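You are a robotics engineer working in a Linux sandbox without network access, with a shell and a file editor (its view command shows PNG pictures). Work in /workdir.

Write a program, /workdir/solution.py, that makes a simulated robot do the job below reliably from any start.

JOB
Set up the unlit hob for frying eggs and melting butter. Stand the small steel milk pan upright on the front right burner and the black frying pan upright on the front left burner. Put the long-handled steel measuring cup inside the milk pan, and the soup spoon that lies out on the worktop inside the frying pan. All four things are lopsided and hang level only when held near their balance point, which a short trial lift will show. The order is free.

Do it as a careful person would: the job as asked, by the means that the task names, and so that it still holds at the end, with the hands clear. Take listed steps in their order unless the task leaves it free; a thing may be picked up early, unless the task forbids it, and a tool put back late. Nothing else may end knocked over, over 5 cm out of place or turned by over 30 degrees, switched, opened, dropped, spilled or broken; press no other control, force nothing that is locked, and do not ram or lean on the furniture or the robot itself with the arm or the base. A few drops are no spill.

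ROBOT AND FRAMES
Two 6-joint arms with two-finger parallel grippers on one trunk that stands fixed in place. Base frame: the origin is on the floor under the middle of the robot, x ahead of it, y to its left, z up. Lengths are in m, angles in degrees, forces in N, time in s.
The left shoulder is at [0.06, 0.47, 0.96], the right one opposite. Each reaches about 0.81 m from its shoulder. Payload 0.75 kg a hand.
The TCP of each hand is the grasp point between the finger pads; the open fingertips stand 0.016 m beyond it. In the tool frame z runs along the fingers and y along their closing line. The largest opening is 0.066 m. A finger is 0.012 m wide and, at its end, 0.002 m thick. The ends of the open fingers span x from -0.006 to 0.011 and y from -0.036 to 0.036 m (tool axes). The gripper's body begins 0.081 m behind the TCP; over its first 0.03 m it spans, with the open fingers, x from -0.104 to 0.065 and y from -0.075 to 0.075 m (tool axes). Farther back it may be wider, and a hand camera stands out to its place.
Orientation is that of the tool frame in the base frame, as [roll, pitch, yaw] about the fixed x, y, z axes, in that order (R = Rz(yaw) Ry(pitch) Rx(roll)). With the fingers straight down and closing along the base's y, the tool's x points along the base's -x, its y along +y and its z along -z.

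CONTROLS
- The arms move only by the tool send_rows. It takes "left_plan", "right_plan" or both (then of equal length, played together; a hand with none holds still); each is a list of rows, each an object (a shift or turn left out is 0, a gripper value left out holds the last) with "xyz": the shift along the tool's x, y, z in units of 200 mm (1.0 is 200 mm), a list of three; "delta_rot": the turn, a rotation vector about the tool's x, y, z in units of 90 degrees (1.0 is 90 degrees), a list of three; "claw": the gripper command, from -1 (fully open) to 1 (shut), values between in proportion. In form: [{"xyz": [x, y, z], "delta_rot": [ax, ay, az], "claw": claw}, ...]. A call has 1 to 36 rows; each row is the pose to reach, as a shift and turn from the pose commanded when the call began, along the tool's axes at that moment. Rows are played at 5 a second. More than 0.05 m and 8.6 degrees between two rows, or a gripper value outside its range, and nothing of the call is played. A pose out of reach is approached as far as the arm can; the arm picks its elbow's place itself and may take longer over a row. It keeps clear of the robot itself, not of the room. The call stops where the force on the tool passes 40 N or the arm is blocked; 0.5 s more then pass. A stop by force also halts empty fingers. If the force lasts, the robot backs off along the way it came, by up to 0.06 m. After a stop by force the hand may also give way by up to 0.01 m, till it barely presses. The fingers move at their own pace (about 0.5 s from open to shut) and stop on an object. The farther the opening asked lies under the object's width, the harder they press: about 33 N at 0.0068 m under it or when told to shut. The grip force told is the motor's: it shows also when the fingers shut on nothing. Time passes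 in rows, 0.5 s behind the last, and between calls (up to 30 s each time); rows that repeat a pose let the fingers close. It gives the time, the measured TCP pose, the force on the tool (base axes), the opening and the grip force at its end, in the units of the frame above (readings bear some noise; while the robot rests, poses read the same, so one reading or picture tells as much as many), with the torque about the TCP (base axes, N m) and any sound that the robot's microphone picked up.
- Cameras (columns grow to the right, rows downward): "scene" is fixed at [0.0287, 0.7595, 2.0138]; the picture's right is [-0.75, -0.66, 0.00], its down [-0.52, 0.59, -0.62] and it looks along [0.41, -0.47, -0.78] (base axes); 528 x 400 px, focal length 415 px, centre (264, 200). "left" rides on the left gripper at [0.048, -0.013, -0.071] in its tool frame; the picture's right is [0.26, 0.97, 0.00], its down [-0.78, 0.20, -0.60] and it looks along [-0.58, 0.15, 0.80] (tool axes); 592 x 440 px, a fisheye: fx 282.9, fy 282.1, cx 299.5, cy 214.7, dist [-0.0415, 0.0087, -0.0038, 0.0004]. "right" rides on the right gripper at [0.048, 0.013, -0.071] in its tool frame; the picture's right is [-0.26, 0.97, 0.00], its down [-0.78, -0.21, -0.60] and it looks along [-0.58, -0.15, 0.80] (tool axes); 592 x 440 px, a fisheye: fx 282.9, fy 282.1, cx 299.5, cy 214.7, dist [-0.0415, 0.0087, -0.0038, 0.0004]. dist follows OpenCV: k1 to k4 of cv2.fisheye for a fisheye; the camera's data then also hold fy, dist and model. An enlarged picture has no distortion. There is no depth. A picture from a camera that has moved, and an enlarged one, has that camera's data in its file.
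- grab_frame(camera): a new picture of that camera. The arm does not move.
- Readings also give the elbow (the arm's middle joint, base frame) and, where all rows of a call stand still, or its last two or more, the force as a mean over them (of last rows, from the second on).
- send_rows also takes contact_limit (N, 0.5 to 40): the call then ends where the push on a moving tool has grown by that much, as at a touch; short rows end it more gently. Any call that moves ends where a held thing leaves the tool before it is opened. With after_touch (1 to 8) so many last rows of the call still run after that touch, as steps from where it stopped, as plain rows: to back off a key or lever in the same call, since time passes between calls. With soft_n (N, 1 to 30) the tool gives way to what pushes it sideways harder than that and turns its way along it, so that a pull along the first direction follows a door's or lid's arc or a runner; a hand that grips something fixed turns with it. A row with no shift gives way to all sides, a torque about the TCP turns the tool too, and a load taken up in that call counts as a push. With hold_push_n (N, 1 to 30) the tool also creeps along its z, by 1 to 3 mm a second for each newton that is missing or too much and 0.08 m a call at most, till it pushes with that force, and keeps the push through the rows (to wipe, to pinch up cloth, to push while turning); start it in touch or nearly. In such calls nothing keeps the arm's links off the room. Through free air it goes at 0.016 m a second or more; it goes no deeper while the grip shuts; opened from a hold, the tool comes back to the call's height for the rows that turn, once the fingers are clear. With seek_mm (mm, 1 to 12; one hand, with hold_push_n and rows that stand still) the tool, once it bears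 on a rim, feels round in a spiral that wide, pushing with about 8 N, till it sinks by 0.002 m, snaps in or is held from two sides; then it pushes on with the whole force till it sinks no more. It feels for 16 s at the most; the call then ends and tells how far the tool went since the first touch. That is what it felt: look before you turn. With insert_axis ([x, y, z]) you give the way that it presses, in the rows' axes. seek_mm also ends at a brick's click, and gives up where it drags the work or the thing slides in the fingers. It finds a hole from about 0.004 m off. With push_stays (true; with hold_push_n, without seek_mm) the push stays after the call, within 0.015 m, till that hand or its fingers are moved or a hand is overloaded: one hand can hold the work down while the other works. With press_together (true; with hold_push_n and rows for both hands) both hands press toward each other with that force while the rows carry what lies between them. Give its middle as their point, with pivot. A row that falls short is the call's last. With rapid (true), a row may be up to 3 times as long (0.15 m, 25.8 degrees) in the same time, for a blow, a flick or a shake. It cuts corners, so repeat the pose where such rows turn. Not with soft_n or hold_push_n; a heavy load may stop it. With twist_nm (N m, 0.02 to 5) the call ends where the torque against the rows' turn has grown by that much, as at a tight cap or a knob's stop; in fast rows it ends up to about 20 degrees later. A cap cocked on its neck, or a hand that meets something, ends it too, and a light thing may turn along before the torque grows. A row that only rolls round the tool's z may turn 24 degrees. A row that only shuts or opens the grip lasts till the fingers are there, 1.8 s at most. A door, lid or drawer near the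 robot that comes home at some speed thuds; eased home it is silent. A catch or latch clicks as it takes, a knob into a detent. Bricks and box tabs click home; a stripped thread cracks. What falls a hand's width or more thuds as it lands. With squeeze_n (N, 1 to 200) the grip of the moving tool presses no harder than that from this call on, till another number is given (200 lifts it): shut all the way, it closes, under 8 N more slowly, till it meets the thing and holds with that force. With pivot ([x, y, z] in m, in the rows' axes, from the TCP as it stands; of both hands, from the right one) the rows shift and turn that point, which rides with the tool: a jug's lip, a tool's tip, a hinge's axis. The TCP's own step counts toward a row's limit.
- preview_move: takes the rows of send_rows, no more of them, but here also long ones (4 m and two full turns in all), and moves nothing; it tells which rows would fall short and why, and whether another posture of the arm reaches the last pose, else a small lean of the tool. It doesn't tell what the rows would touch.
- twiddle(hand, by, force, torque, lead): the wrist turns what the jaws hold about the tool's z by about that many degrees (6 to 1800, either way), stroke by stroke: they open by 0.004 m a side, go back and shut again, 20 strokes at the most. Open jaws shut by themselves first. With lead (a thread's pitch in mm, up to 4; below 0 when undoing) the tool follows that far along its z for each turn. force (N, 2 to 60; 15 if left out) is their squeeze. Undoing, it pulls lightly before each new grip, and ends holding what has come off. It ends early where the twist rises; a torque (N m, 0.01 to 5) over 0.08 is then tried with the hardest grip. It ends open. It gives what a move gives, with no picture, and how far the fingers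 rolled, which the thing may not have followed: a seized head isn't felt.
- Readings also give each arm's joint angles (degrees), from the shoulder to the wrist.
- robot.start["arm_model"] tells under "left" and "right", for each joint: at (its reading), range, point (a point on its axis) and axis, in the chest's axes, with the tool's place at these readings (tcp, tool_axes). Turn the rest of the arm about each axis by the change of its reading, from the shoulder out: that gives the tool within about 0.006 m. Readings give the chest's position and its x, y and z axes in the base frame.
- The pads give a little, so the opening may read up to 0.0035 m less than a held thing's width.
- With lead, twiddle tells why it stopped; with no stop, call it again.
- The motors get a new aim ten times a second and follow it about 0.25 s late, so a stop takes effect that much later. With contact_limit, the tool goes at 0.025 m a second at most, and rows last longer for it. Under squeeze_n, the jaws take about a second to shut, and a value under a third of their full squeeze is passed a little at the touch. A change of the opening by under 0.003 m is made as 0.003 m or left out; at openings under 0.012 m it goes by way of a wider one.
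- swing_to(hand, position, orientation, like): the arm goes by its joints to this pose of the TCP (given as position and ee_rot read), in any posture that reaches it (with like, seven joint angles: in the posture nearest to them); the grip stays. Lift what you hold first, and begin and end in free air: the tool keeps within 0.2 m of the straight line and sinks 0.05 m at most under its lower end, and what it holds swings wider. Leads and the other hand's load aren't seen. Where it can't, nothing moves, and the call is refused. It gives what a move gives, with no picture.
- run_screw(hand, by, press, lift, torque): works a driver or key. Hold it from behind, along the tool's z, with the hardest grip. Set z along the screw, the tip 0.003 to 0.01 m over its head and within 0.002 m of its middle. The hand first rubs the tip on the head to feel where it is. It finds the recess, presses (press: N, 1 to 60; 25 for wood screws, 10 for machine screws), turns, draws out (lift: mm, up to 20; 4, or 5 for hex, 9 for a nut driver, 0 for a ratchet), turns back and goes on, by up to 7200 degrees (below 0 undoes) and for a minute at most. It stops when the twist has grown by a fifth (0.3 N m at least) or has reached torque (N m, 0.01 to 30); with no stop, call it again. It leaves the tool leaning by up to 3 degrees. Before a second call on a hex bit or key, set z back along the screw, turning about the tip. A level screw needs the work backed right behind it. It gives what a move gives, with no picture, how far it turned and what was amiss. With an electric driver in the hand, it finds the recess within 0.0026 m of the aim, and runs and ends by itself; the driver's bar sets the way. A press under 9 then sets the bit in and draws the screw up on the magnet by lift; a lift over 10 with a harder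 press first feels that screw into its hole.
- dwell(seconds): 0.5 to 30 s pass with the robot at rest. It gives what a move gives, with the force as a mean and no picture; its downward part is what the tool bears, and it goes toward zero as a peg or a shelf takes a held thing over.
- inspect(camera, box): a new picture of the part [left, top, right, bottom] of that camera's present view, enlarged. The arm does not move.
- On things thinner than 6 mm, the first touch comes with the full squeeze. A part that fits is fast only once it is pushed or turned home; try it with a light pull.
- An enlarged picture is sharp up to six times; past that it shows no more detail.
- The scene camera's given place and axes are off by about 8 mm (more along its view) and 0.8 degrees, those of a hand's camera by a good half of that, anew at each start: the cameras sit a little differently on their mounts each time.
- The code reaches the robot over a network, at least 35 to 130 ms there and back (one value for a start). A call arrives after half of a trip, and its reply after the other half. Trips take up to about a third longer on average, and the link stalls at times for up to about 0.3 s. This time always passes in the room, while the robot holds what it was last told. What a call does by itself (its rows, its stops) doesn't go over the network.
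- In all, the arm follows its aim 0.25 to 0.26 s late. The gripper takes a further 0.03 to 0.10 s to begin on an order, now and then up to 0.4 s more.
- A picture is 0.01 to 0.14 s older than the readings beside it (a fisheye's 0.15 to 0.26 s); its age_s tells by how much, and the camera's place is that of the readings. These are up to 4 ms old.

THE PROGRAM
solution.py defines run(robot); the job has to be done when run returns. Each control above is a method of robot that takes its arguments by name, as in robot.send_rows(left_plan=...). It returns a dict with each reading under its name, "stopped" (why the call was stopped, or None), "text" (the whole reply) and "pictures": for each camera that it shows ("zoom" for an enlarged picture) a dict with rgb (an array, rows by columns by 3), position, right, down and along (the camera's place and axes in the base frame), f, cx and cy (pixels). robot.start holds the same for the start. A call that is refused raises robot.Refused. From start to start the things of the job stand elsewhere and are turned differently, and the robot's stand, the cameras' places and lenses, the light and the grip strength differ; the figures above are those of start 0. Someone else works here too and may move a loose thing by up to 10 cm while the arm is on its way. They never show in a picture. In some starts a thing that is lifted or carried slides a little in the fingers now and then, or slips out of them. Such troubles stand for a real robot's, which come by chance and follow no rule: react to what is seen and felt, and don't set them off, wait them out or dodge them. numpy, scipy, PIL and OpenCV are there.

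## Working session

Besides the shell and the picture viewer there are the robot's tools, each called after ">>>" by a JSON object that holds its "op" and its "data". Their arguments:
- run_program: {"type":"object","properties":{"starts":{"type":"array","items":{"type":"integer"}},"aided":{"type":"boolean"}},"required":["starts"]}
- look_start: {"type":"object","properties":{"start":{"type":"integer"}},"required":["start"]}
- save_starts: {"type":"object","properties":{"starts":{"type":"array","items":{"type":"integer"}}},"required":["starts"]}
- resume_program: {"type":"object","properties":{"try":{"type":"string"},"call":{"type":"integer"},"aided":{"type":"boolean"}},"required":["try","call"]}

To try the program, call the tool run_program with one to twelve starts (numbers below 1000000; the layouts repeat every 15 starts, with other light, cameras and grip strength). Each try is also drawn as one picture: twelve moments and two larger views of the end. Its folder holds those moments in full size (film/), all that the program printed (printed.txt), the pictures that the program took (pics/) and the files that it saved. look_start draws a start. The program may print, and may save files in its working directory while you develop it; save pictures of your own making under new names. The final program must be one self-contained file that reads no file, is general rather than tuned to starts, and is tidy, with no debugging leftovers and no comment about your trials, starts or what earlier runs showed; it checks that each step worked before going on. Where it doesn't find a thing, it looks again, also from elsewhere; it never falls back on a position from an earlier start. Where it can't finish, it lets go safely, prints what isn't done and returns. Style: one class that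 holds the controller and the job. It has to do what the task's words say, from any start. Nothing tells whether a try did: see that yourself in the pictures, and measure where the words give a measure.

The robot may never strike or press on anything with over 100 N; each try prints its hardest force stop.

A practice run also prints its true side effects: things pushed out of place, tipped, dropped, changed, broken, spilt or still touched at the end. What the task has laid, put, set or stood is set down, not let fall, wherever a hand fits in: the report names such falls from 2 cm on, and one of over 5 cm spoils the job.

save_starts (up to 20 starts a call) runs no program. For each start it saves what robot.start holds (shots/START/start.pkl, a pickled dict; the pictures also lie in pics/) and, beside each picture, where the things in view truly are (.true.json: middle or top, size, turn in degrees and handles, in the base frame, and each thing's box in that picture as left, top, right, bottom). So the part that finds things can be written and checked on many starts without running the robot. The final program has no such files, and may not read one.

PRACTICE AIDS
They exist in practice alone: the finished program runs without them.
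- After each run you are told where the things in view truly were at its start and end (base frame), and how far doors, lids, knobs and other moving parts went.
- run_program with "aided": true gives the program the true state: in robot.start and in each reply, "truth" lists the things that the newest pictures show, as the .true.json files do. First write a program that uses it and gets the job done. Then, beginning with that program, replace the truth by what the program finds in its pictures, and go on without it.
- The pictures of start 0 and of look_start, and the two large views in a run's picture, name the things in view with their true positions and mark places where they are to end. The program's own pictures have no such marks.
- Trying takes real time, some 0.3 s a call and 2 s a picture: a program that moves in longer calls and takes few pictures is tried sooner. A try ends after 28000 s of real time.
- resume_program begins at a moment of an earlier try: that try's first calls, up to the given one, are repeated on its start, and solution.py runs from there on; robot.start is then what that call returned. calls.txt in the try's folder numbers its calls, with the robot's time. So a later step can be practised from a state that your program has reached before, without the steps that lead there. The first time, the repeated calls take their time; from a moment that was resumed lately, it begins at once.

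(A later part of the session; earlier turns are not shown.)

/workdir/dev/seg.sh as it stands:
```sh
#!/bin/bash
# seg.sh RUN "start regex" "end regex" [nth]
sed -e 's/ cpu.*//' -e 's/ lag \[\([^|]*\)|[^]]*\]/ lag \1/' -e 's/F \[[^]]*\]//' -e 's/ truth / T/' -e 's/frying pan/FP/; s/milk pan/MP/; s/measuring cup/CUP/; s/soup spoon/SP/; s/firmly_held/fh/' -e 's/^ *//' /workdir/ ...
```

>>> {"op": "run_program", "data": {"starts": [45,46,47,48,49,50,51,52], "aided": true}}

```text
start 45: the program ran to its end; ended at 302 s after 295 calls; force stops 0; side effects: none; picture: runs/014_start45/film.png
truly, at the start (base frame, m): milk pan middle [0.443, -0.463, 0.959], turned -172.0 degrees; front right burner top [0.635, -0.21, 0.957], turned -90.0 degrees; frying pan middle [0.584, 0.501, 0.948], turned 178.0 degrees; front left burner top [0.635, 0.24, 0.957], turned -90.0 degrees; measuring cup middle [0.433, -0.644, 0.936], turned 177.0 degrees; soup spoon middle [0.598, 0.754, 0.919], turned -107.0 degrees; front left burner knob middle [0.498, 0.147, 0.93], turned to 0.0 degrees (shut 0.0, open 180.0); front right burner knob middle [0.498, -0.117, 0.93], turned to 0.0 degrees (shut 0.0, open 180.0); back left burner knob middle [0.498, 0.081, 0.93], turned to 0.0 degrees (shut 0.0, open 180.0); back right burner knob middle [0.498, -0.051, 0.93], turned to 0.0 degrees (shut 0.0, open 180.0); middle burner knob middle [0.498, 0.015, 0.93], turned to 0.0 degrees (shut 0.0, open 180.0); oven temperature knob middle [0.366, -0.105, 0.812], turned to -0.0 degrees (shut 0.0, open 290.0); oven function knob middle [0.366, 0.085, 0.812], turned to -0.0 degrees (shut 0.0, open 180.0); front right burner cap middle [0.635, -0.21, 0.938], turned -90.0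 degrees; front left burner cap middle [0.635, 0.24, 0.938], turned -90.0 degrees
truly, at the end (base frame, m): milk pan middle [0.562, -0.203, 1.006], turned 179.0 degrees; front right burner top [0.635, -0.21, 0.957], turned -90.0 degrees; frying pan middle [0.557, 0.239, 0.995], turned 178.0 degrees; front left burner top [0.635, 0.24, 0.957], turned -90.0 degrees; measuring cup middle [0.604, -0.238, 1.001], turned -138.0 degrees; soup spoon middle [0.633, 0.239, 0.971], turned 148.0 degrees; oven temperature knob middle [0.366, -0.105, 0.812], turned to -0.0 degrees (shut 0.0, open 290.0)
truly, parts that move: front left burner knob turns from 0 (shut) to 180 (open) degrees: 0 at the start, 0 to 0 on the way, 0 at the end; front right burner knob turns from 0 (shut) to 180 (open) degrees: 0 at the start, 0 to 0 on the way, 0 at the end; back left burner knob turns from 0 (shut) to 180 (open) degrees: 0 at the start, 0 to 0 on the way, 0 at the end; back right burner knob turns from 0 (shut) to 180 (open) degrees: 0 at the start, 0 to 0 on the way, 0 at the end; middle burner knob turns from 0 (shut) to 180 (open) degrees: 0 at the start, 0 to 0 on the way, 0 at the end; oven temperature knob turns from 0 (shut) to 290 (open) degrees: -0 at the start, -0 to -0 on the way, -0 at the end; oven function knob turns from 0 (shut) to 180 (open) degrees: -0 at the start, -0 to -0 on the way, -0 at the end; kettle switch turns from 0 (shut) to 14 (open) degrees: -0 at the start, -0 to -0 on the way, -0 at the end
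fail track milk pan t 158
fail reach milk pan t 158
fail search milk pan t 224

start 46: the program ran to its end; ended at 265 s after 280 calls; force stops 0; side effects: none; picture: runs/014_start46/film.png
truly, at the start (base frame, m): milk pan middle [0.474, -0.535, 0.959], turned 152.0 degrees; front right burner top [0.587, -0.31, 0.957], turned -90.0 degrees; frying pan middle [0.55, 0.497, 0.948], turned 90.0 degrees; front left burner top [0.585, 0.14, 0.957], turned -90.0 degrees; measuring cup middle [0.399, -0.783, 0.936], turned 104.0 degrees; soup spoon middle [0.42, 0.6, 0.919], turned 0.0 degrees; back right burner knob middle [0.448, -0.151, 0.93], turned to 0.0 degrees (shut 0.0, open 180.0); front right burner knob middle [0.448, -0.217, 0.93], turned to 0.0 degrees (shut 0.0, open 180.0); front left burner knob middle [0.448, 0.047, 0.93], turned to 0.0 degrees (shut 0.0, open 180.0); back left burner knob middle [0.448, -0.019, 0.93], turned to 0.0 degrees (shut 0.0, open 180.0); oven temperature knob middle [0.316, -0.205, 0.812], turned to -0.0 degrees (shut 0.0, open 290.0); oven function knob middle [0.316, -0.015, 0.812], turned to -0.0 degrees (shut 0.0, open 180.0); front right burner cap middle [0.585, -0.31, 0.938], turned -90.0 degrees; front left burner cap middle [0.585, 0.14, 0.938], turned -90.0 degrees
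truly, at the end (base frame, m): milk pan middle [0.506, -0.306, 1.006], turned 178.0 degrees; front right burner top [0.587, -0.31, 0.957], turned -90.0 degrees; frying pan middle [0.588, 0.218, 0.995], turned 87.0 degrees; front left burner top [0.585, 0.14, 0.957], turned -90.0 degrees; measuring cup middle [0.555, -0.338, 1.0], turned -138.0 degrees; soup spoon middle [0.579, 0.142, 0.971], turned -34.0 degrees; oven temperature knob middle [0.316, -0.205, 0.812], turned to -0.0 degrees (shut 0.0, open 290.0); front right burner knob middle [0.448, -0.217, 0.93], turned to 0.0 degrees (shut 0.0, open 180.0); back right burner knob middle [0.448, -0.151, 0.93], turned to 0.0 degrees (shut 0.0, open 180.0); middle burner knob middle [0.448, -0.085, 0.93], turned to 0.0 degrees (shut 0.0, open 180.0); oven function knob middle [0.316, -0.015, 0.812], turned to -0.0 degrees (shut 0.0, open 180.0)
truly, parts that move: back right burner knob turns from 0 (shut) to 180 (open) degrees: 0 at the start, 0 to 0 on the way, 0 at the end; front right burner knob turns from 0 (shut) to 180 (open) degrees: 0 at the start, 0 to 0 on the way, 0 at the end; front left burner knob turns from 0 (shut) to 180 (open) degrees: 0 at the start, 0 to 0 on the way, 0 at the end; back left burner knob turns from 0 (shut) to 180 (open) degrees: 0 at the start, 0 to 0 on the way, 0 at the end; oven temperature knob turns from 0 (shut) to 290 (open) degrees: -0 at the start, -0 to -0 on the way, -0 at the end; oven function knob turns from 0 (shut) to 180 (open) degrees: -0 at the start, -0 to -0 on the way, -0 at the end; middle burner knob turns from 0 (shut) to 180 (open) degrees: 0 at the start, 0 to 0 on the way, 0 at the end; built-in fridge door turns from 0 (shut) to 90 (open) degrees: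 0 at the start, 0 to 0 on the way, 0 at the end
fail search frying pan t 69

start 47: the program ran to its end; ended at 256 s after 274 calls; force stops 0; side effects: none; picture: runs/014_start47/film.png
truly, at the start (base frame, m): milk pan middle [0.506, -0.51, 0.959], turned -5.0 degrees; front right burner top [0.585, -0.26, 0.957], turned -90.0 degrees; frying pan middle [0.55, 0.547, 0.948], turned 90.0 degrees; front left burner top [0.585, 0.19, 0.957], turned -90.0 degrees; measuring cup middle [0.468, -0.691, 0.936], turned -145.0 degrees; soup spoon middle [0.351, 0.702, 0.919], turned -72.0 degrees; front left burner knob middle [0.448, 0.097, 0.93], turned to 0.0 degrees (shut 0.0, open 180.0); back left burner knob middle [0.448, 0.031, 0.93], turned to 0.0 degrees (shut 0.0, open 180.0); middle burner knob middle [0.448, -0.035, 0.93], turned to 0.0 degrees (shut 0.0, open 180.0); oven function knob middle [0.316, 0.035, 0.812], turned to -0.0 degrees (shut 0.0, open 180.0); back right burner knob middle [0.448, -0.101, 0.93], turned to 0.0 degrees (shut 0.0, open 180.0); front left burner cap middle [0.585, 0.19, 0.938], turned -90.0 degrees; front right burner knob middle [0.448, -0.167, 0.93], turned to 0.0 degrees (shut 0.0, open 180.0); oven temperature knob middle [0.316, -0.155, 0.812], turned to -0.0 degrees (shut 0.0, open 290.0)
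truly, at the end (base frame, m): milk pan middle [0.579, -0.336, 1.006], turned -93.0 degrees; front right burner top [0.585, -0.26, 0.957], turned -90.0 degrees; frying pan middle [0.585, 0.267, 0.995], turned 89.0 degrees; front left burner top [0.585, 0.19, 0.957], turned -90.0 degrees; measuring cup middle [0.556, -0.279, 1.0], turned -152.0 degrees; soup spoon middle [0.579, 0.185, 0.971], turned -30.0 degrees; oven temperature knob middle [0.316, -0.155, 0.812], turned to -0.0 degrees (shut 0.0, open 290.0); front right burner knob middle [0.448, -0.167, 0.93], turned to 0.0 degrees (shut 0.0, open 180.0); back right burner knob middle [0.448, -0.101, 0.93], turned to 0.0 degrees (shut 0.0, open 180.0); front left burner knob middle [0.448, 0.097, 0.93], turned to 0.0 degrees (shut 0.0, open 180.0); middle burner knob middle [0.448, -0.035, 0.93], turned to 0.0 degrees (shut 0.0, open 180.0)
truly, parts that move: front left burner knob turns from 0 (shut) to 180 (open) degrees: 0 at the start, 0 to 0 on the way, 0 at the end; back left burner knob turns from 0 (shut) to 180 (open) degrees: 0 at the start, 0 to 0 on the way, 0 at the end; middle burner knob turns from 0 (shut) to 180 (open) degrees: 0 at the start, 0 to 0 on the way, 0 at the end; oven function knob turns from 0 (shut) to 180 (open) degrees: -0 at the start, -0 to -0 on the way, -0 at the end; back right burner knob turns from 0 (shut) to 180 (open) degrees: 0 at the start, 0 to 0 on the way, 0 at the end; front right burner knob turns from 0 (shut) to 180 (open) degrees: 0 at the start, 0 to 0 on the way, 0 at the end; oven temperature knob turns from 0 (shut) to 290 (open) degrees: -0 at the start, -0 to -0 on the way, -0 at the end; kettle switch turns from 0 (shut) to 14 (open) degrees: 0 at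 the start, 0 to 0 on the way, 0 at the end

start 48: the program ran to its end; ended at 284 s after 281 calls; force stops 0; side effects: none; picture: runs/014_start48/film.png
truly, at the start (base frame, m): milk pan middle [0.393, -0.528, 0.959], turned -176.0 degrees; front right burner top [0.585, -0.31, 0.957], turned -90.0 degrees; frying pan middle [0.55, 0.497, 0.948], turned 90.0 degrees; front left burner top [0.585, 0.14, 0.957], turned -90.0 degrees; measuring cup middle [0.48, -0.723, 0.936], turned 48.0 degrees; soup spoon middle [0.372, 0.644, 0.919], turned -90.0 degrees; front left burner knob middle [0.448, 0.047, 0.93], turned to 0.0 degrees (shut 0.0, open 180.0); front right burner knob middle [0.448, -0.217, 0.93], turned to 0.0 degrees (shut 0.0, open 180.0); back right burner knob middle [0.448, -0.151, 0.93], turned to 0.0 degrees (shut 0.0, open 180.0); back left burner knob middle [0.448, -0.019, 0.93], turned to 0.0 degrees (shut 0.0, open 180.0); middle burner knob middle [0.448, -0.085, 0.93], turned to 0.0 degrees (shut 0.0, open 180.0); oven function knob middle [0.316, -0.015, 0.812], turned to -0.0 degrees (shut 0.0, open 180.0); oven temperature knob middle [0.316, -0.205, 0.812], turned to -0.0 degrees (shut 0.0, open 290.0); front left burner cap middle [0.585, 0.14, 0.938], turned -90.0 degrees; front right burner cap middle [0.585, -0.31, 0.938], turned -90.0 degrees
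truly, at the end (base frame, m): milk pan middle [0.507, -0.306, 1.006], turned 178.0 degrees; front right burner top [0.585, -0.31, 0.957], turned -90.0 degrees; frying pan middle [0.585, 0.212, 0.995], turned 89.0 degrees; front left burner top [0.585, 0.14, 0.957], turned -90.0 degrees; measuring cup middle [0.603, -0.301, 0.999], turned 16.0 degrees; soup spoon middle [0.579, 0.136, 0.971], turned -31.0 degrees; oven temperature knob middle [0.316, -0.205, 0.812], turned to -0.0 degrees (shut 0.0, open 290.0); front right burner knob middle [0.448, -0.217, 0.93], turned to 0.0 degrees (shut 0.0, open 180.0); back right burner knob middle [0.448, -0.151, 0.93], turned to 0.0 degrees (shut 0.0, open 180.0); middle burner knob middle [0.448, -0.085, 0.93], turned to 0.0 degrees (shut 0.0, open 180.0)
truly, parts that move: front left burner knob turns from 0 (shut) to 180 (open) degrees: 0 at the start, 0 to 0 on the way, 0 at the end; front right burner knob turns from 0 (shut) to 180 (open) degrees: 0 at the start, 0 to 0 on the way, 0 at the end; back right burner knob turns from 0 (shut) to 180 (open) degrees: 0 at the start, 0 to 0 on the way, 0 at the end; back left burner knob turns from 0 (shut) to 180 (open) degrees: 0 at the start, 0 to 0 on the way, 0 at the end; middle burner knob turns from 0 (shut) to 180 (open) degrees: 0 at the start, 0 to 0 on the way, 0 at the end; oven function knob turns from 0 (shut) to 180 (open) degrees: -0 at the start, -0 to -0 on the way, -0 at the end; oven temperature knob turns from 0 (shut) to 290 (open) degrees: -0 at the start, -0 to -0 on the way, -0 at the end; kettle switch turns from 0 (shut) to 14 (open) degrees: 0 at the start, 0 to 0 on the way, 0 at the end
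fail track measuring cup t 204
fail reach measuring cup t 204

start 49: the program ran to its end; ended at 281 s after 292 calls; force stops 0; side effects: none; picture: runs/014_start49/film.png
truly, at the start (base frame, m): milk pan middle [0.409, -0.476, 0.959], turned 3.0 degrees; front right burner top [0.535, -0.26, 0.957], turned -90.0 degrees; frying pan middle [0.528, 0.52, 0.948], turned 92.0 degrees; front left burner top [0.535, 0.19, 0.957], turned -90.0 degrees; measuring cup middle [0.346, -0.768, 0.936], turned -166.0 degrees; soup spoon middle [0.309, 0.73, 0.919], turned 110.0 degrees; front left burner knob middle [0.398, 0.097, 0.93], turned to 0.0 degrees (shut 0.0, open 180.0); back right burner knob middle [0.398, -0.101, 0.93], turned to 0.0 degrees (shut 0.0, open 180.0); front right burner knob middle [0.398, -0.167, 0.93], turned to 0.0 degrees (shut 0.0, open 180.0); back left burner knob middle [0.398, 0.031, 0.93], turned to 0.0 degrees (shut 0.0, open 180.0); middle burner knob middle [0.398, -0.035, 0.93], turned to 0.0 degrees (shut 0.0, open 180.0); oven temperature knob middle [0.266, -0.155, 0.812], turned to -0.0 degrees (shut 0.0, open 290.0); oven function knob middle [0.266, 0.035, 0.812], turned to -0.0 degrees (shut 0.0, open 180.0); front left burner cap middle [0.535, 0.19, 0.938], turned -90.0 degrees; front right burner cap middle [0.535, -0.26, 0.938], turned -90.0 degrees; left pan support middle [0.64, 0.188, 0.938], turned -90.0 degrees
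truly, at the end (base frame, m): milk pan middle [0.532, -0.334, 1.006], turned -92.0 degrees; front right burner top [0.535, -0.26, 0.957], turned -90.0 degrees; frying pan middle [0.534, 0.263, 0.995], turned 89.0 degrees; front left burner top [0.535, 0.19, 0.957], turned -90.0 degrees; measuring cup middle [0.504, -0.267, 1.0], turned -165.0 degrees; soup spoon middle [0.534, 0.184, 0.971], turned 119.0 degrees; oven temperature knob middle [0.266, -0.155, 0.812], turned to -0.0 degrees (shut 0.0, open 290.0); front right burner knob middle [0.398, -0.167, 0.93], turned to 0.0 degrees (shut 0.0, open 180.0); back right burner knob middle [0.398, -0.101, 0.93], turned to 0.0 degrees (shut 0.0, open 180.0); front left burner knob middle [0.398, 0.097, 0.93], turned to 0.0 degrees (shut 0.0, open 180.0); middle burner knob middle [0.398, -0.035, 0.93], turned to 0.0 degrees (shut 0.0, open 180.0); back left burner knob middle [0.398, 0.031, 0.93], turned to 0.0 degrees (shut 0.0, open 180.0)
truly, parts that move: front left burner knob turns from 0 (shut) to 180 (open) degrees: 0 at the start, 0 to 0 on the way, 0 at the end; back right burner knob turns from 0 (shut) to 180 (open) degrees: 0 at the start, 0 to 0 on the way, 0 at the end; front right burner knob turns from 0 (shut) to 180 (open) degrees: 0 at the start, 0 to 0 on the way, 0 at the end; back left burner knob turns from 0 (shut) to 180 (open) degrees: 0 at the start, 0 to 0 on the way, 0 at the end; middle burner knob turns from 0 (shut) to 180 (open) degrees: 0 at the start, 0 to 0 on the way, 0 at the end; oven temperature knob turns from 0 (shut) to 290 (open) degrees: -0 at the start, -0 to -0 on the way, -0 at the end; oven function knob turns from 0 (shut) to 180 (open) degrees: -0 at the start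, -0 to -0 on the way, -0 at the end; built-in fridge door turns from 0 (shut) to 90 (open) degrees: 0 at the start, 0 to 0 on the way, 0 at the end
fail track soup spoon t 76
fail reach soup spoon t 76

start 50: the program ran to its end; ended at 290 s after 292 calls; force stops 0; side effects: none; picture: runs/014_start50/film.png
truly, at the start (base frame, m): milk pan middle [0.448, -0.513, 0.959], turned -13.0 degrees; front right burner top [0.535, -0.26, 0.957], turned -90.0 degrees; frying pan middle [0.5, 0.547, 0.948], turned 90.0 degrees; front left burner top [0.535, 0.19, 0.957], turned -90.0 degrees; measuring cup middle [0.434, -0.747, 0.936], turned 12.0 degrees; soup spoon middle [0.341, 0.67, 0.919], turned -90.0 degrees; front left burner knob middle [0.398, 0.097, 0.93], turned to 0.0 degrees (shut 0.0, open 180.0); back left burner knob middle [0.398, 0.031, 0.93], turned to 0.0 degrees (shut 0.0, open 180.0); middle burner knob middle [0.398, -0.035, 0.93], turned to 0.0 degrees (shut 0.0, open 180.0); back right burner knob middle [0.398, -0.101, 0.93], turned to 0.0 degrees (shut 0.0, open 180.0); oven function knob middle [0.266, 0.035, 0.812], turned to -0.0 degrees (shut 0.0, open 180.0); front left burner cap middle [0.535, 0.19, 0.938], turned -90.0 degrees; front right burner knob middle [0.398, -0.167, 0.93], turned to 0.0 degrees (shut 0.0, open 180.0); kettle switch middle [0.622, -0.683, 0.948], turned to -0.0 degrees (shut 0.0, open 14.0); oven temperature knob middle [0.266, -0.155, 0.812], turned to -0.0 degrees (shut 0.0, open 290.0); top cutlery drawer middle [0.478, -0.655, 0.775], slid to 0.0 (shut 0.0, open 0.433)
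truly, at the end (base frame, m): milk pan middle [0.53, -0.336, 1.006], turned -86.0 degrees; front right burner top [0.535, -0.26, 0.957], turned -90.0 degrees; frying pan middle [0.532, 0.27, 0.995], turned 90.0 degrees; front left burner top [0.535, 0.19, 0.957], turned -90.0 degrees; measuring cup middle [0.55, -0.255, 0.999], turned 18.0 degrees; soup spoon middle [0.528, 0.19, 0.971], turned -62.0 degrees; oven temperature knob middle [0.266, -0.155, 0.812], turned to -0.0 degrees (shut 0.0, open 290.0); front right burner knob middle [0.398, -0.167, 0.93], turned to 0.0 degrees (shut 0.0, open 180.0); back right burner knob middle [0.398, -0.101, 0.93], turned to 0.0 degrees (shut 0.0, open 180.0); front left burner knob middle [0.398, 0.097, 0.93], turned to 0.0 degrees (shut 0.0, open 180.0); middle burner knob middle [0.398, -0.035, 0.93], turned to 0.0 degrees (shut 0.0, open 180.0); back left burner knob middle [0.398, 0.031, 0.93], turned to 0.0 degrees (shut 0.0, open 180.0)
truly, parts that move: front left burner knob turns from 0 (shut) to 180 (open) degrees: 0 at the start, 0 to 0 on the way, 0 at the end; back left burner knob turns from 0 (shut) to 180 (open) degrees: 0 at the start, 0 to 0 on the way, 0 at the end; middle burner knob turns from 0 (shut) to 180 (open) degrees: 0 at the start, 0 to 0 on the way, 0 at the end; back right burner knob turns from 0 (shut) to 180 (open) degrees: 0 at the start, 0 to 0 on the way, 0 at the end; oven function knob turns from 0 (shut) to 180 (open) degrees: -0 at the start, -0 to -0 on the way, -0 at the end; front right burner knob turns from 0 (shut) to 180 (open) degrees: 0 at the start, 0 to 0 on the way, 0 at the end; kettle switch turns from 0 (shut) to 14 (open) degrees: -0 at the start, -0 to -0 on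 the way, -0 at the end; oven temperature knob turns from 0 (shut) to 290 (open) degrees: -0 at the start, -0 to -0 on the way, -0 at the end
fail search milk pan t 248
no plan soup spoon

start 51: the program ran to its end; ended at 295 s after 286 calls; force stops 0; side effects: none; picture: runs/014_start51/film.png
truly, at the start (base frame, m): milk pan middle [0.407, -0.466, 0.959], turned -178.0 degrees; front right burner top [0.585, -0.21, 0.957], turned -90.0 degrees; frying pan middle [0.55, 0.597, 0.948], turned 90.0 degrees; front left burner top [0.585, 0.24, 0.957], turned -90.0 degrees; measuring cup middle [0.375, -0.674, 0.936], turned -170.0 degrees; soup spoon middle [0.339, 0.714, 0.919], turned 98.0 degrees; back left burner knob middle [0.448, 0.081, 0.93], turned to 0.0 degrees (shut 0.0, open 180.0); front left burner knob middle [0.448, 0.147, 0.93], turned to 0.0 degrees (shut 0.0, open 180.0); middle burner knob middle [0.448, 0.015, 0.93], turned to 0.0 degrees (shut 0.0, open 180.0); back right burner knob middle [0.448, -0.051, 0.93], turned to 0.0 degrees (shut 0.0, open 180.0); oven function knob middle [0.316, 0.085, 0.812], turned to -0.0 degrees (shut 0.0, open 180.0); front right burner knob middle [0.448, -0.117, 0.93], turned to 0.0 degrees (shut 0.0, open 180.0); oven temperature knob middle [0.316, -0.105, 0.812], turned to 0.0 degrees (shut 0.0, open 290.0); front left burner cap middle [0.585, 0.24, 0.938], turned -90.0 degrees; kettle switch middle [0.672, -0.633, 0.948], turned to -0.0 degrees (shut 0.0, open 14.0); top cutlery drawer middle [0.528, -0.605, 0.775], slid to 0.0 (shut 0.0, open 0.433)
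truly, at the end (base frame, m): milk pan middle [0.511, -0.204, 1.006], turned 179.0 degrees; frying pan middle [0.585, 0.314, 0.995], turned 88.0 degrees; front left burner top [0.585, 0.24, 0.957], turned -90.0 degrees; measuring cup middle [0.558, -0.233, 1.0], turned -136.0 degrees; soup spoon middle [0.564, 0.235, 0.978], turned -11.0 degrees; oven temperature knob middle [0.316, -0.105, 0.812], turned to 0.0 degrees (shut 0.0, open 290.0); front right burner knob middle [0.448, -0.117, 0.93], turned to 0.0 degrees (shut 0.0, open 180.0); front left burner knob middle [0.448, 0.147, 0.93], turned to 0.0 degrees (shut 0.0, open 180.0); back left burner knob middle [0.448, 0.081, 0.93], turned to 0.0 degrees (shut 0.0, open 180.0); back right burner knob middle [0.448, -0.051, 0.93], turned to 0.0 degrees (shut 0.0, open 180.0)
truly, parts that move: back left burner knob turns from 0 (shut) to 180 (open) degrees: 0 at the start, 0 to 0 on the way, 0 at the end; front left burner knob turns from 0 (shut) to 180 (open) degrees: 0 at the start, 0 to 0 on the way, 0 at the end; middle burner knob turns from 0 (shut) to 180 (open) degrees: 0 at the start, 0 to 0 on the way, 0 at the end; back right burner knob turns from 0 (shut) to 180 (open) degrees: 0 at the start, 0 to 0 on the way, 0 at the end; oven function knob turns from 0 (shut) to 180 (open) degrees: -0 at the start, -0 to -0 on the way, -0 at the end; front right burner knob turns from 0 (shut) to 180 (open) degrees: 0 at the start, 0 to 0 on the way, 0 at the end; oven temperature knob turns from 0 (shut) to 290 (open) degrees: 0 at the start, 0 to 0 on the way, 0 at the end; kettle switch turns from 0 (shut) to 14 (open) degrees: -0 at the start, -0 to -0 on the way, -0 at the end
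fail track soup spoon t 128
fail search milk pan t 218

start 52: the program ran to its end; ended at 1031 s after 772 calls; force stops 21, the hardest at 56 N; side effects: cutlery soup spoon9 was dropped, not set down; soup spoon was let fall 5 cm into its place; picture: runs/014_start52/film.png
truly, at the start (base frame, m): milk pan middle [0.398, -0.477, 0.959], turned 178.0 degrees; front right burner top [0.585, -0.26, 0.957], turned -90.0 degrees; frying pan middle [0.55, 0.547, 0.948], turned 90.0 degrees; front left burner top [0.585, 0.19, 0.957], turned -90.0 degrees; measuring cup middle [0.471, -0.762, 0.936], turned -47.0 degrees; soup spoon middle [0.348, 0.62, 0.919], turned 85.0 degrees; front right burner knob middle [0.448, -0.167, 0.93], turned to 0.0 degrees (shut 0.0, open 180.0); front left burner knob middle [0.448, 0.097, 0.93], turned to 0.0 degrees (shut 0.0, open 180.0); back right burner knob middle [0.448, -0.101, 0.93], turned to 0.0 degrees (shut 0.0, open 180.0); back left burner knob middle [0.448, 0.031, 0.93], turned to 0.0 degrees (shut 0.0, open 180.0); middle burner knob middle [0.448, -0.035, 0.93], turned to 0.0 degrees (shut 0.0, open 180.0); oven function knob middle [0.316, 0.035, 0.812], turned to 0.0 degrees (shut 0.0, open 180.0); oven temperature knob middle [0.316, -0.155, 0.812], turned to -0.0 degrees (shut 0.0, open 290.0); front right burner cap middle [0.585, -0.26, 0.938], turned -90.0 degrees; front left burner cap middle [0.585, 0.19, 0.938], turned -90.0 degrees; right pan support middle [0.69, -0.258, 0.938], turned -90.0 degrees
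truly, at the end (base frame, m): milk pan middle [0.506, -0.26, 1.006], turned -178.0 degrees; frying pan middle [0.586, 0.265, 0.995], turned 89.0 degrees; front left burner top [0.585, 0.19, 0.957], turned -90.0 degrees; measuring cup middle [0.604, -0.252, 0.999], turned 18.0 degrees; soup spoon middle [0.332, 0.499, 0.919], turned 101.0 degrees; oven temperature knob middle [0.316, -0.155, 0.812], turned to -0.0 degrees (shut 0.0, open 290.0); front right burner knob middle [0.448, -0.167, 0.93], turned to 0.0 degrees (shut 0.0, open 180.0); back right burner knob middle [0.448, -0.101, 0.93], turned to 0.0 degrees (shut 0.0, open 180.0); front left burner knob middle [0.448, 0.097, 0.93], turned to 0.0 degrees (shut 0.0, open 180.0); middle burner knob middle [0.448, -0.035, 0.93], turned to 0.0 degrees (shut 0.0, open 180.0)
truly, parts that move: front right burner knob turns from 0 (shut) to 180 (open) degrees: 0 at the start, 0 to 0 on the way, 0 at the end; front left burner knob turns from 0 (shut) to 180 (open) degrees: 0 at the start, 0 to 0 on the way, 0 at the end; back right burner knob turns from 0 (shut) to 180 (open) degrees: 0 at the start, 0 to 0 on the way, 0 at the end; back left burner knob turns from 0 (shut) to 180 (open) degrees: 0 at the start, 0 to 0 on the way, 0 at the end; middle burner knob turns from 0 (shut) to 180 (open) degrees: 0 at the start, 0 to 0 on the way, 0 at the end; oven function knob turns from 0 (shut) to 180 (open) degrees: 0 at the start, 0 to 0 on the way, 0 at the end; oven temperature knob turns from 0 (shut) to 290 (open) degrees: -0 at the start, -0 to -0 on the way, -0 at the end; built-in fridge door turns from 0 (shut) to 90 (open) degrees: 0 at the start, 0 to 0 on the way, 0 at the end
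fail track soup spoon t 78
fail reach soup spoon t 78
STOP 112.9 stopped in row 1 (left hand): the force on the tool passed its limit a
fail reach soup spoon t 113
STOP 150.5 stopped in row 1 (left hand): the force on the tool passed its limit a
fail reach soup spoon t 150
STOP 186.6 stopped in row 1 (left hand): the force on the tool passed its limit a
fail reach soup spoon t 187
STOP 226.5 stopped in row 1 (left hand): the force on the tool passed its limit a
fail reach soup spoon t 226
fail firmly_held soup spoon t 274
fail carry soup spoon t 274
STOP 309.4 stopped in row 1 (left hand): the force on the tool passed its limit a
fail reach soup spoon t 309
STOP 481.2 stopped in row 1 (left hand): the force on the tool passed its limit a
fail reach soup spoon t 481
STOP 519.2 stopped in row 1 (left hand): the force on the tool passed its limit a
fail reach soup spoon t 519
STOP 555.7 stopped in row 1 (left hand): the force on the tool passed its limit a
fail reach soup spoon t 556
STOP 588.9 stopped in row 1 (left hand): the force on the tool passed its limit a
fail reach soup spoon t 589
STOP 625.0 stopped in row 1 (left hand): the force on the tool passed its limit a
fail reach soup spoon t 625
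STOP 660.7 stopped in row 1 (left hand): the force on the tool passed its limit a
fail reach soup spoon t 661
STOP 694.7 stopped in row 1 (left hand): the force on the tool passed its limit a
fail reach soup spoon t 695
STOP 730.9 stopped in row 1 (left hand): the force on the tool passed its limit a
fail reach soup spoon t 731
STOP 776.6 stopped in row 1 (left hand): the force on the tool passed its limit a
fail reach soup spoon t 777
STOP 812.3 stopped in row 1 (left hand): the force on the tool passed its limit a
fail reach soup spoon t 812
STOP 847.7 stopped in row 1 (left hand): the force on the tool passed its limit a
fail reach soup spoon t 848
STOP 883.9 stopped in row 1 (left hand): the force on the tool passed its limit a
fail reach soup spoon t 884
STOP 917.2 stopped in row 1 (left hand): the force on the tool passed its limit a
fail reach soup spoon t 917
STOP 951.1 stopped in row 1 (left hand): the force on the tool passed its limit a
fail reach soup spoon t 951
STOP 984.1 stopped in row 1 (left hand): the force on the tool passed its limit a
fail reach soup spoon t 984
STOP 1020.6 stopped in row 1 (left hand): the force on the tool passed its limit a
fail reach soup spoon t 1021
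Not done: the soup spoon isn't seen in its place.
```

```bash
cd /workdir; dev/seg.sh 014_start52 "PLAN SP" "fail XX" 1 | head -75 | cut -c1-170
```

```text
PLAN SP r 0.050 az    0 tilt 35 yaw  -94> 150 cost 0.78
grip 0.038 #80 t 70 at [0.482, 0.3031, 1.0247] lag -1.7 1.6 21.0   open 0.0385
play 15 #81 t 74 at [0.3279, 0.5843, 1.0069] lag 1.1 2.2 0.2   open 0.0385 
play 2 #82 t 75 at [0.3258, 0.5875, 0.9873] lag 1.8 1.4 -0.2   open 0.0385 
< track SP ok [0.46] #84 err [-5.4, 15.2, -1.1] yaw -0.7 tilt 0.0/0 T[0.353, 0.603, 0.919, 86.0, 0.91, 0.928] 
play 3 #85 t 76 at [0.3284, 0.599, 0.9664] lag 0.5 1.5 -0.9   open 0.0385 
play 3 #86 t 78 at [0.3288, 0.6137, 0.9429] lag 0.7 2.3 -0.0   open 0.0385 
< track SP FAIL [0.03] #88 err [-18.7, 56.1, -1.1] yaw -0.7 tilt 0.0/17 T[0.366, 0.562, 0.919, 86.0, 0.903, 0.936] 
before opening FP [0.586, 0.265, 0.995] 89.0 tilt 0 #89 t 78 at [0.3288, 0.6137, 0.9429] lag 0.7 2.3 -0.0   open 0.0385
before opening SP [0.366, 0.562, 0.919] 86.0 tilt 17 #89 t 78 at [0.3288, 0.6137, 0.9429] lag 0.7 2.3 -0.0   open 0.0385
grip 0.038 #90 t 79 at [0.3286, 0.614, 0.9421] lag 0.9 2.1 0.8   open 0.0385
play 7 #91 t 81 at [0.3254, 0.577, 0.9951] lag 0.7 -0.7 12.1   open 0.0385 
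grip 0.066 #92 t 82 at [0.3251, 0.5764, 0.9954] lag 1.0 -0.1 11.7   open 0.0660
play 18 #93 t 86 at [0.2736, 0.614, 1.1192] lag 0.4 1.0 3.1   open 0.0660 
play 12 #95 t 90 at [0.2977, 0.5682, 1.123] lag 1.4 -0.8 -1.1   open 0.0660 
< search SP ok [[0.46, 0.24, 0.19], [0.24, 0.23, 0.17], [0.19, 0.21, 0.2], [0.51, 0.51, 0.51, 0.51, 0.51, 0.51, 0.51]] #97 err [-0.2, -0.6, -2.0] yaw 0.3 tilt 16.4/17 T[0
PLAN SP r 0.050 az    0 tilt 35 yaw  -93> 165 cost 0.77
grip 0.038 #98 t 100 at [0.2984, 0.5674, 1.1215] lag 0.9 0.1 0.5   open 0.0379
play 11 #99 t 103 at [0.3647, 0.5243, 0.9918] lag 1.2 1.3 0.6   open 0.0379 
play 2 #100 t 104 at [0.3661, 0.5252, 0.9784] lag 0.8 1.7 1.0   open 0.0379 
< track SP ok [0.61] #102 err [-0.2, -1.1, -2.0] yaw -0.2 tilt 16.4/17 T[0.366, 0.562, 0.919, 86.0, 0.903, 0.936] 
play 3 #103 t 106 at [0.3605, 0.538, 0.9613] lag -0.1 2.7 7.3   open 0.0379 
play 3 #104 t 107 at [0.356, 0.5555, 0.9448] lag -0.7 2.8 4.5   open 0.0379 
play 1 #105 t 108 at [0.3548, 0.5578, 0.9392] lag -0.4 2.2 -0.0   open 0.0379 
< track SP ok [0.5] #107 err [-0.2, -0.6, -4.2] yaw -0.2 tilt 16.4/17 T[0.366, 0.562, 0.919, 86.0, 0.903, 0.936] 
play 2 #108 t 109 at [0.3526, 0.5624, 0.932] lag -1.1 4.6 -3.4   open 0.0370 
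play 1 #109 t 110 at [0.3536, 0.5628, 0.932] lag -1.7 7.0 -6.7   open 0.0360 
play 1 #110 t 110 at [0.3537, 0.5632, 0.9317] lag -2.3 8.9 -9.6   open 0.0355 
play 1 #111 t 111 at [0.3539, 0.5633, 0.9316] lag -3.2 10.8 -12.6   open 0.0352 
play 1 #112 t 112 at [0.3537, 0.5634, 0.9314] lag -3.8 12.6 -15.3   open 0.0354 
play 1 #113 t 113 at [0.3531, 0.5627, 0.9321] lag 0.0 0.0 0.0   open 0.0366 stopped in row 1 (left hand): the force on the tool passed its limit at 41 N (the readings are
before opening FP [0.586, 0.265, 0.995] 89.0 tilt 0 #114 t 113 at [0.3531, 0.5627, 0.9321] lag 0.0 0.0 0.0   open 0.0366
before opening SP [0.366, 0.562, 0.919] 86.0 tilt 17 #114 t 113 at [0.3531, 0.5627, 0.9321] lag 0.0 0.0 0.0   open 0.0366
grip 0.038 #115 t 114 at [0.3531, 0.5627, 0.9322] lag 0.0 0.0 -0.1   open 0.0367
play 7 #116 t 116 at [0.3643, 0.5244, 0.986] lag 0.6 -1.4 8.1   open 0.0379 
grip 0.066 #117 t 117 at [0.3651, 0.5225, 0.9887] lag -0.1 0.5 5.5   open 0.0660
play 20 #118 t 122 at [0.2962, 0.5674, 1.122] lag 1.5 0.7 0.3   open 0.0660 
play 12 #120 t 125 at [0.3092, 0.5245, 1.1248] lag 2.3 -1.6 -2.8   open 0.0660 
< search SP ok [[0.45, 0.21, 0.2], [0.27, 0.22, 0.19], [0.23, 0.19, 0.21], [0.5, 0.49, 0.51, 0.5, 0.49, 0.24, 0.49]] #122 err [-0.1, -0.3, -2.1] yaw 0.3 tilt 17.2/17 T[0.
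PLAN SP r 0.050 az    0 tilt 35 yaw  -93> 165 cost 0.77
grip 0.038 #123 t 136 at [0.3094, 0.5239, 1.1236] lag 2.1 -1.2 -1.4   open 0.0379
play 12 #124 t 139 at [0.3685, 0.5263, 0.9959] lag -1.4 -0.4 -3.9   open 0.0379 
play 2 #125 t 140 at [0.3669, 0.5265, 0.9738] lag -1.5 -0.9 -4.4   open 0.0379 
play 1 #126 t 140 at [0.3672, 0.5253, 0.9724] lag -1.9 -0.2 3.2   open 0.0379 
play 1 #127 t 141 at [0.3667, 0.5255, 0.9756] lag -1.9 0.2 6.9   open 0.0379 
play 1 #128 t 142 at [0.366, 0.5251, 0.9797] lag -1.1 0.9 6.7   open 0.0379 
< track SP ok [0.59] #130 err [-0.9, -2.9, 0.8] yaw 0.3 tilt 17.2/17 T[0.366, 0.562, 0.919, 86.0, 0.903, 0.936] 
play 2 #131 t 143 at [0.3597, 0.5374, 0.968] lag -1.7 1.0 2.7   open 0.0379 
play 1 #132 t 144 at [0.3608, 0.5389, 0.9653] lag -1.8 0.7 -2.9   open 0.0379 
play 3 #133 t 145 at [0.3542, 0.5536, 0.9456] lag -1.5 1.2 -4.0   open 0.0379 
play 1 #134 t 146 at [0.355, 0.556, 0.9431] lag -1.7 0.9 -4.4   open 0.0379 
< track SP ok [0.51] #136 err [-1.1, 4.0, -3.9] yaw 1.0 tilt 17.2/17 T[0.366, 0.562, 0.919, 86.0, 0.903, 0.936] 
play 2 #137 t 147 at [0.3526, 0.5653, 0.9326] lag -2.7 4.3 -7.3   open 0.0370 
play 1 #138 t 148 at [0.353, 0.5656, 0.9323] lag -3.6 8.3 -10.6   open 0.0364 
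play 1 #139 t 149 at [0.353, 0.5661, 0.932] lag -4.4 11.7 -13.7   open 0.0360 
play 1 #140 t 150 at [0.3531, 0.5663, 0.9319] lag -5.3 15.1 -16.8   open 0.0358 
play 1 #141 t 150 at [0.3529, 0.5658, 0.9326] lag 0.0 0.0 0.0   open 0.0364 stopped in row 1 (left hand): the force on the tool passed its limit at 40 N (the readings are
before opening FP [0.586, 0.265, 0.995] 89.0 tilt 0 #142 t 150 at [0.3529, 0.5658, 0.9326] lag 0.0 0.0 0.0   open 0.0364
before opening SP [0.366, 0.562, 0.919] 86.0 tilt 17 #142 t 150 at [0.3529, 0.5658, 0.9326] lag 0.0 0.0 0.0   open 0.0364
grip 0.038 #143 t 152 at [0.3528, 0.5658, 0.9326] lag 0.1 0.0 0.0   open 0.0366
play 7 #144 t 154 at [0.3662, 0.5277, 0.9862] lag 0.0 -1.2 8.2   open 0.0379 
grip 0.066 #145 t 155 at [0.3667, 0.5267, 0.9868] lag -0.5 -0.2 7.6   open 0.0660
play 20 #146 t 160 at [0.2937, 0.5707, 1.1211] lag 2.5 1.2 1.1   open 0.0660 
play 12 #148 t 163 at [0.3091, 0.5282, 1.1251] lag 1.6 -1.6 -3.1   open 0.0660 
< search SP ok [[0.48, 0.21, 0.19], [0.27, 0.24, 0.2], [0.27, 0.18, 0.18], [0.53, 0.53, 0.53, 0.53, 0.53, 0.53, 0.53]] #150 err [0.1, -0.6, -1.2] yaw 0.3 tilt 16.2/17 T[0
PLAN SP r 0.050 az    0 tilt 35 yaw  -93> 165 cost 0.77
grip 0.038 #151 t 173 at [0.3093, 0.5274, 1.1234] lag 1.5 -0.8 -1.4   open 0.0379
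play 12 #152 t 176 at [0.3663, 0.5266, 0.9977] lag -0.1 -0.5 -4.3   open 0.0379 
play 2 #153 t 177 at [0.3655, 0.5267, 0.9742] lag -0.0 -0.9 -3.9   open 0.0379 
play 1 #154 t 178 at [0.3654, 0.5262, 0.9737] lag 0.3 -0.9 4.0   open 0.0379 
play 1 #155 t 179 at [0.3661, 0.5262, 0.9784] lag 0.1 -0.8 6.3   open 0.0379 
play 1 #156 t 180 at [0.3658, 0.5258, 0.9795] lag 0.1 -0.5 8.0   open 0.0379 
< track SP ok [0.61] #158 err [-0.5, -3.6, 0.4] yaw 0.2 tilt 16.2/17 T[0.366, 0.562, 0.919, 86.0, 0.903, 0.936] 
play 2 #159 t 181 at [0.3596, 0.5353, 0.9661] lag -0.7 1.4 5.7   open 0.0379 
play 1 #160 t 182 at [0.36, 0.5391, 0.9645] lag -0.7 0.4 5.1   open 0.0379 
```

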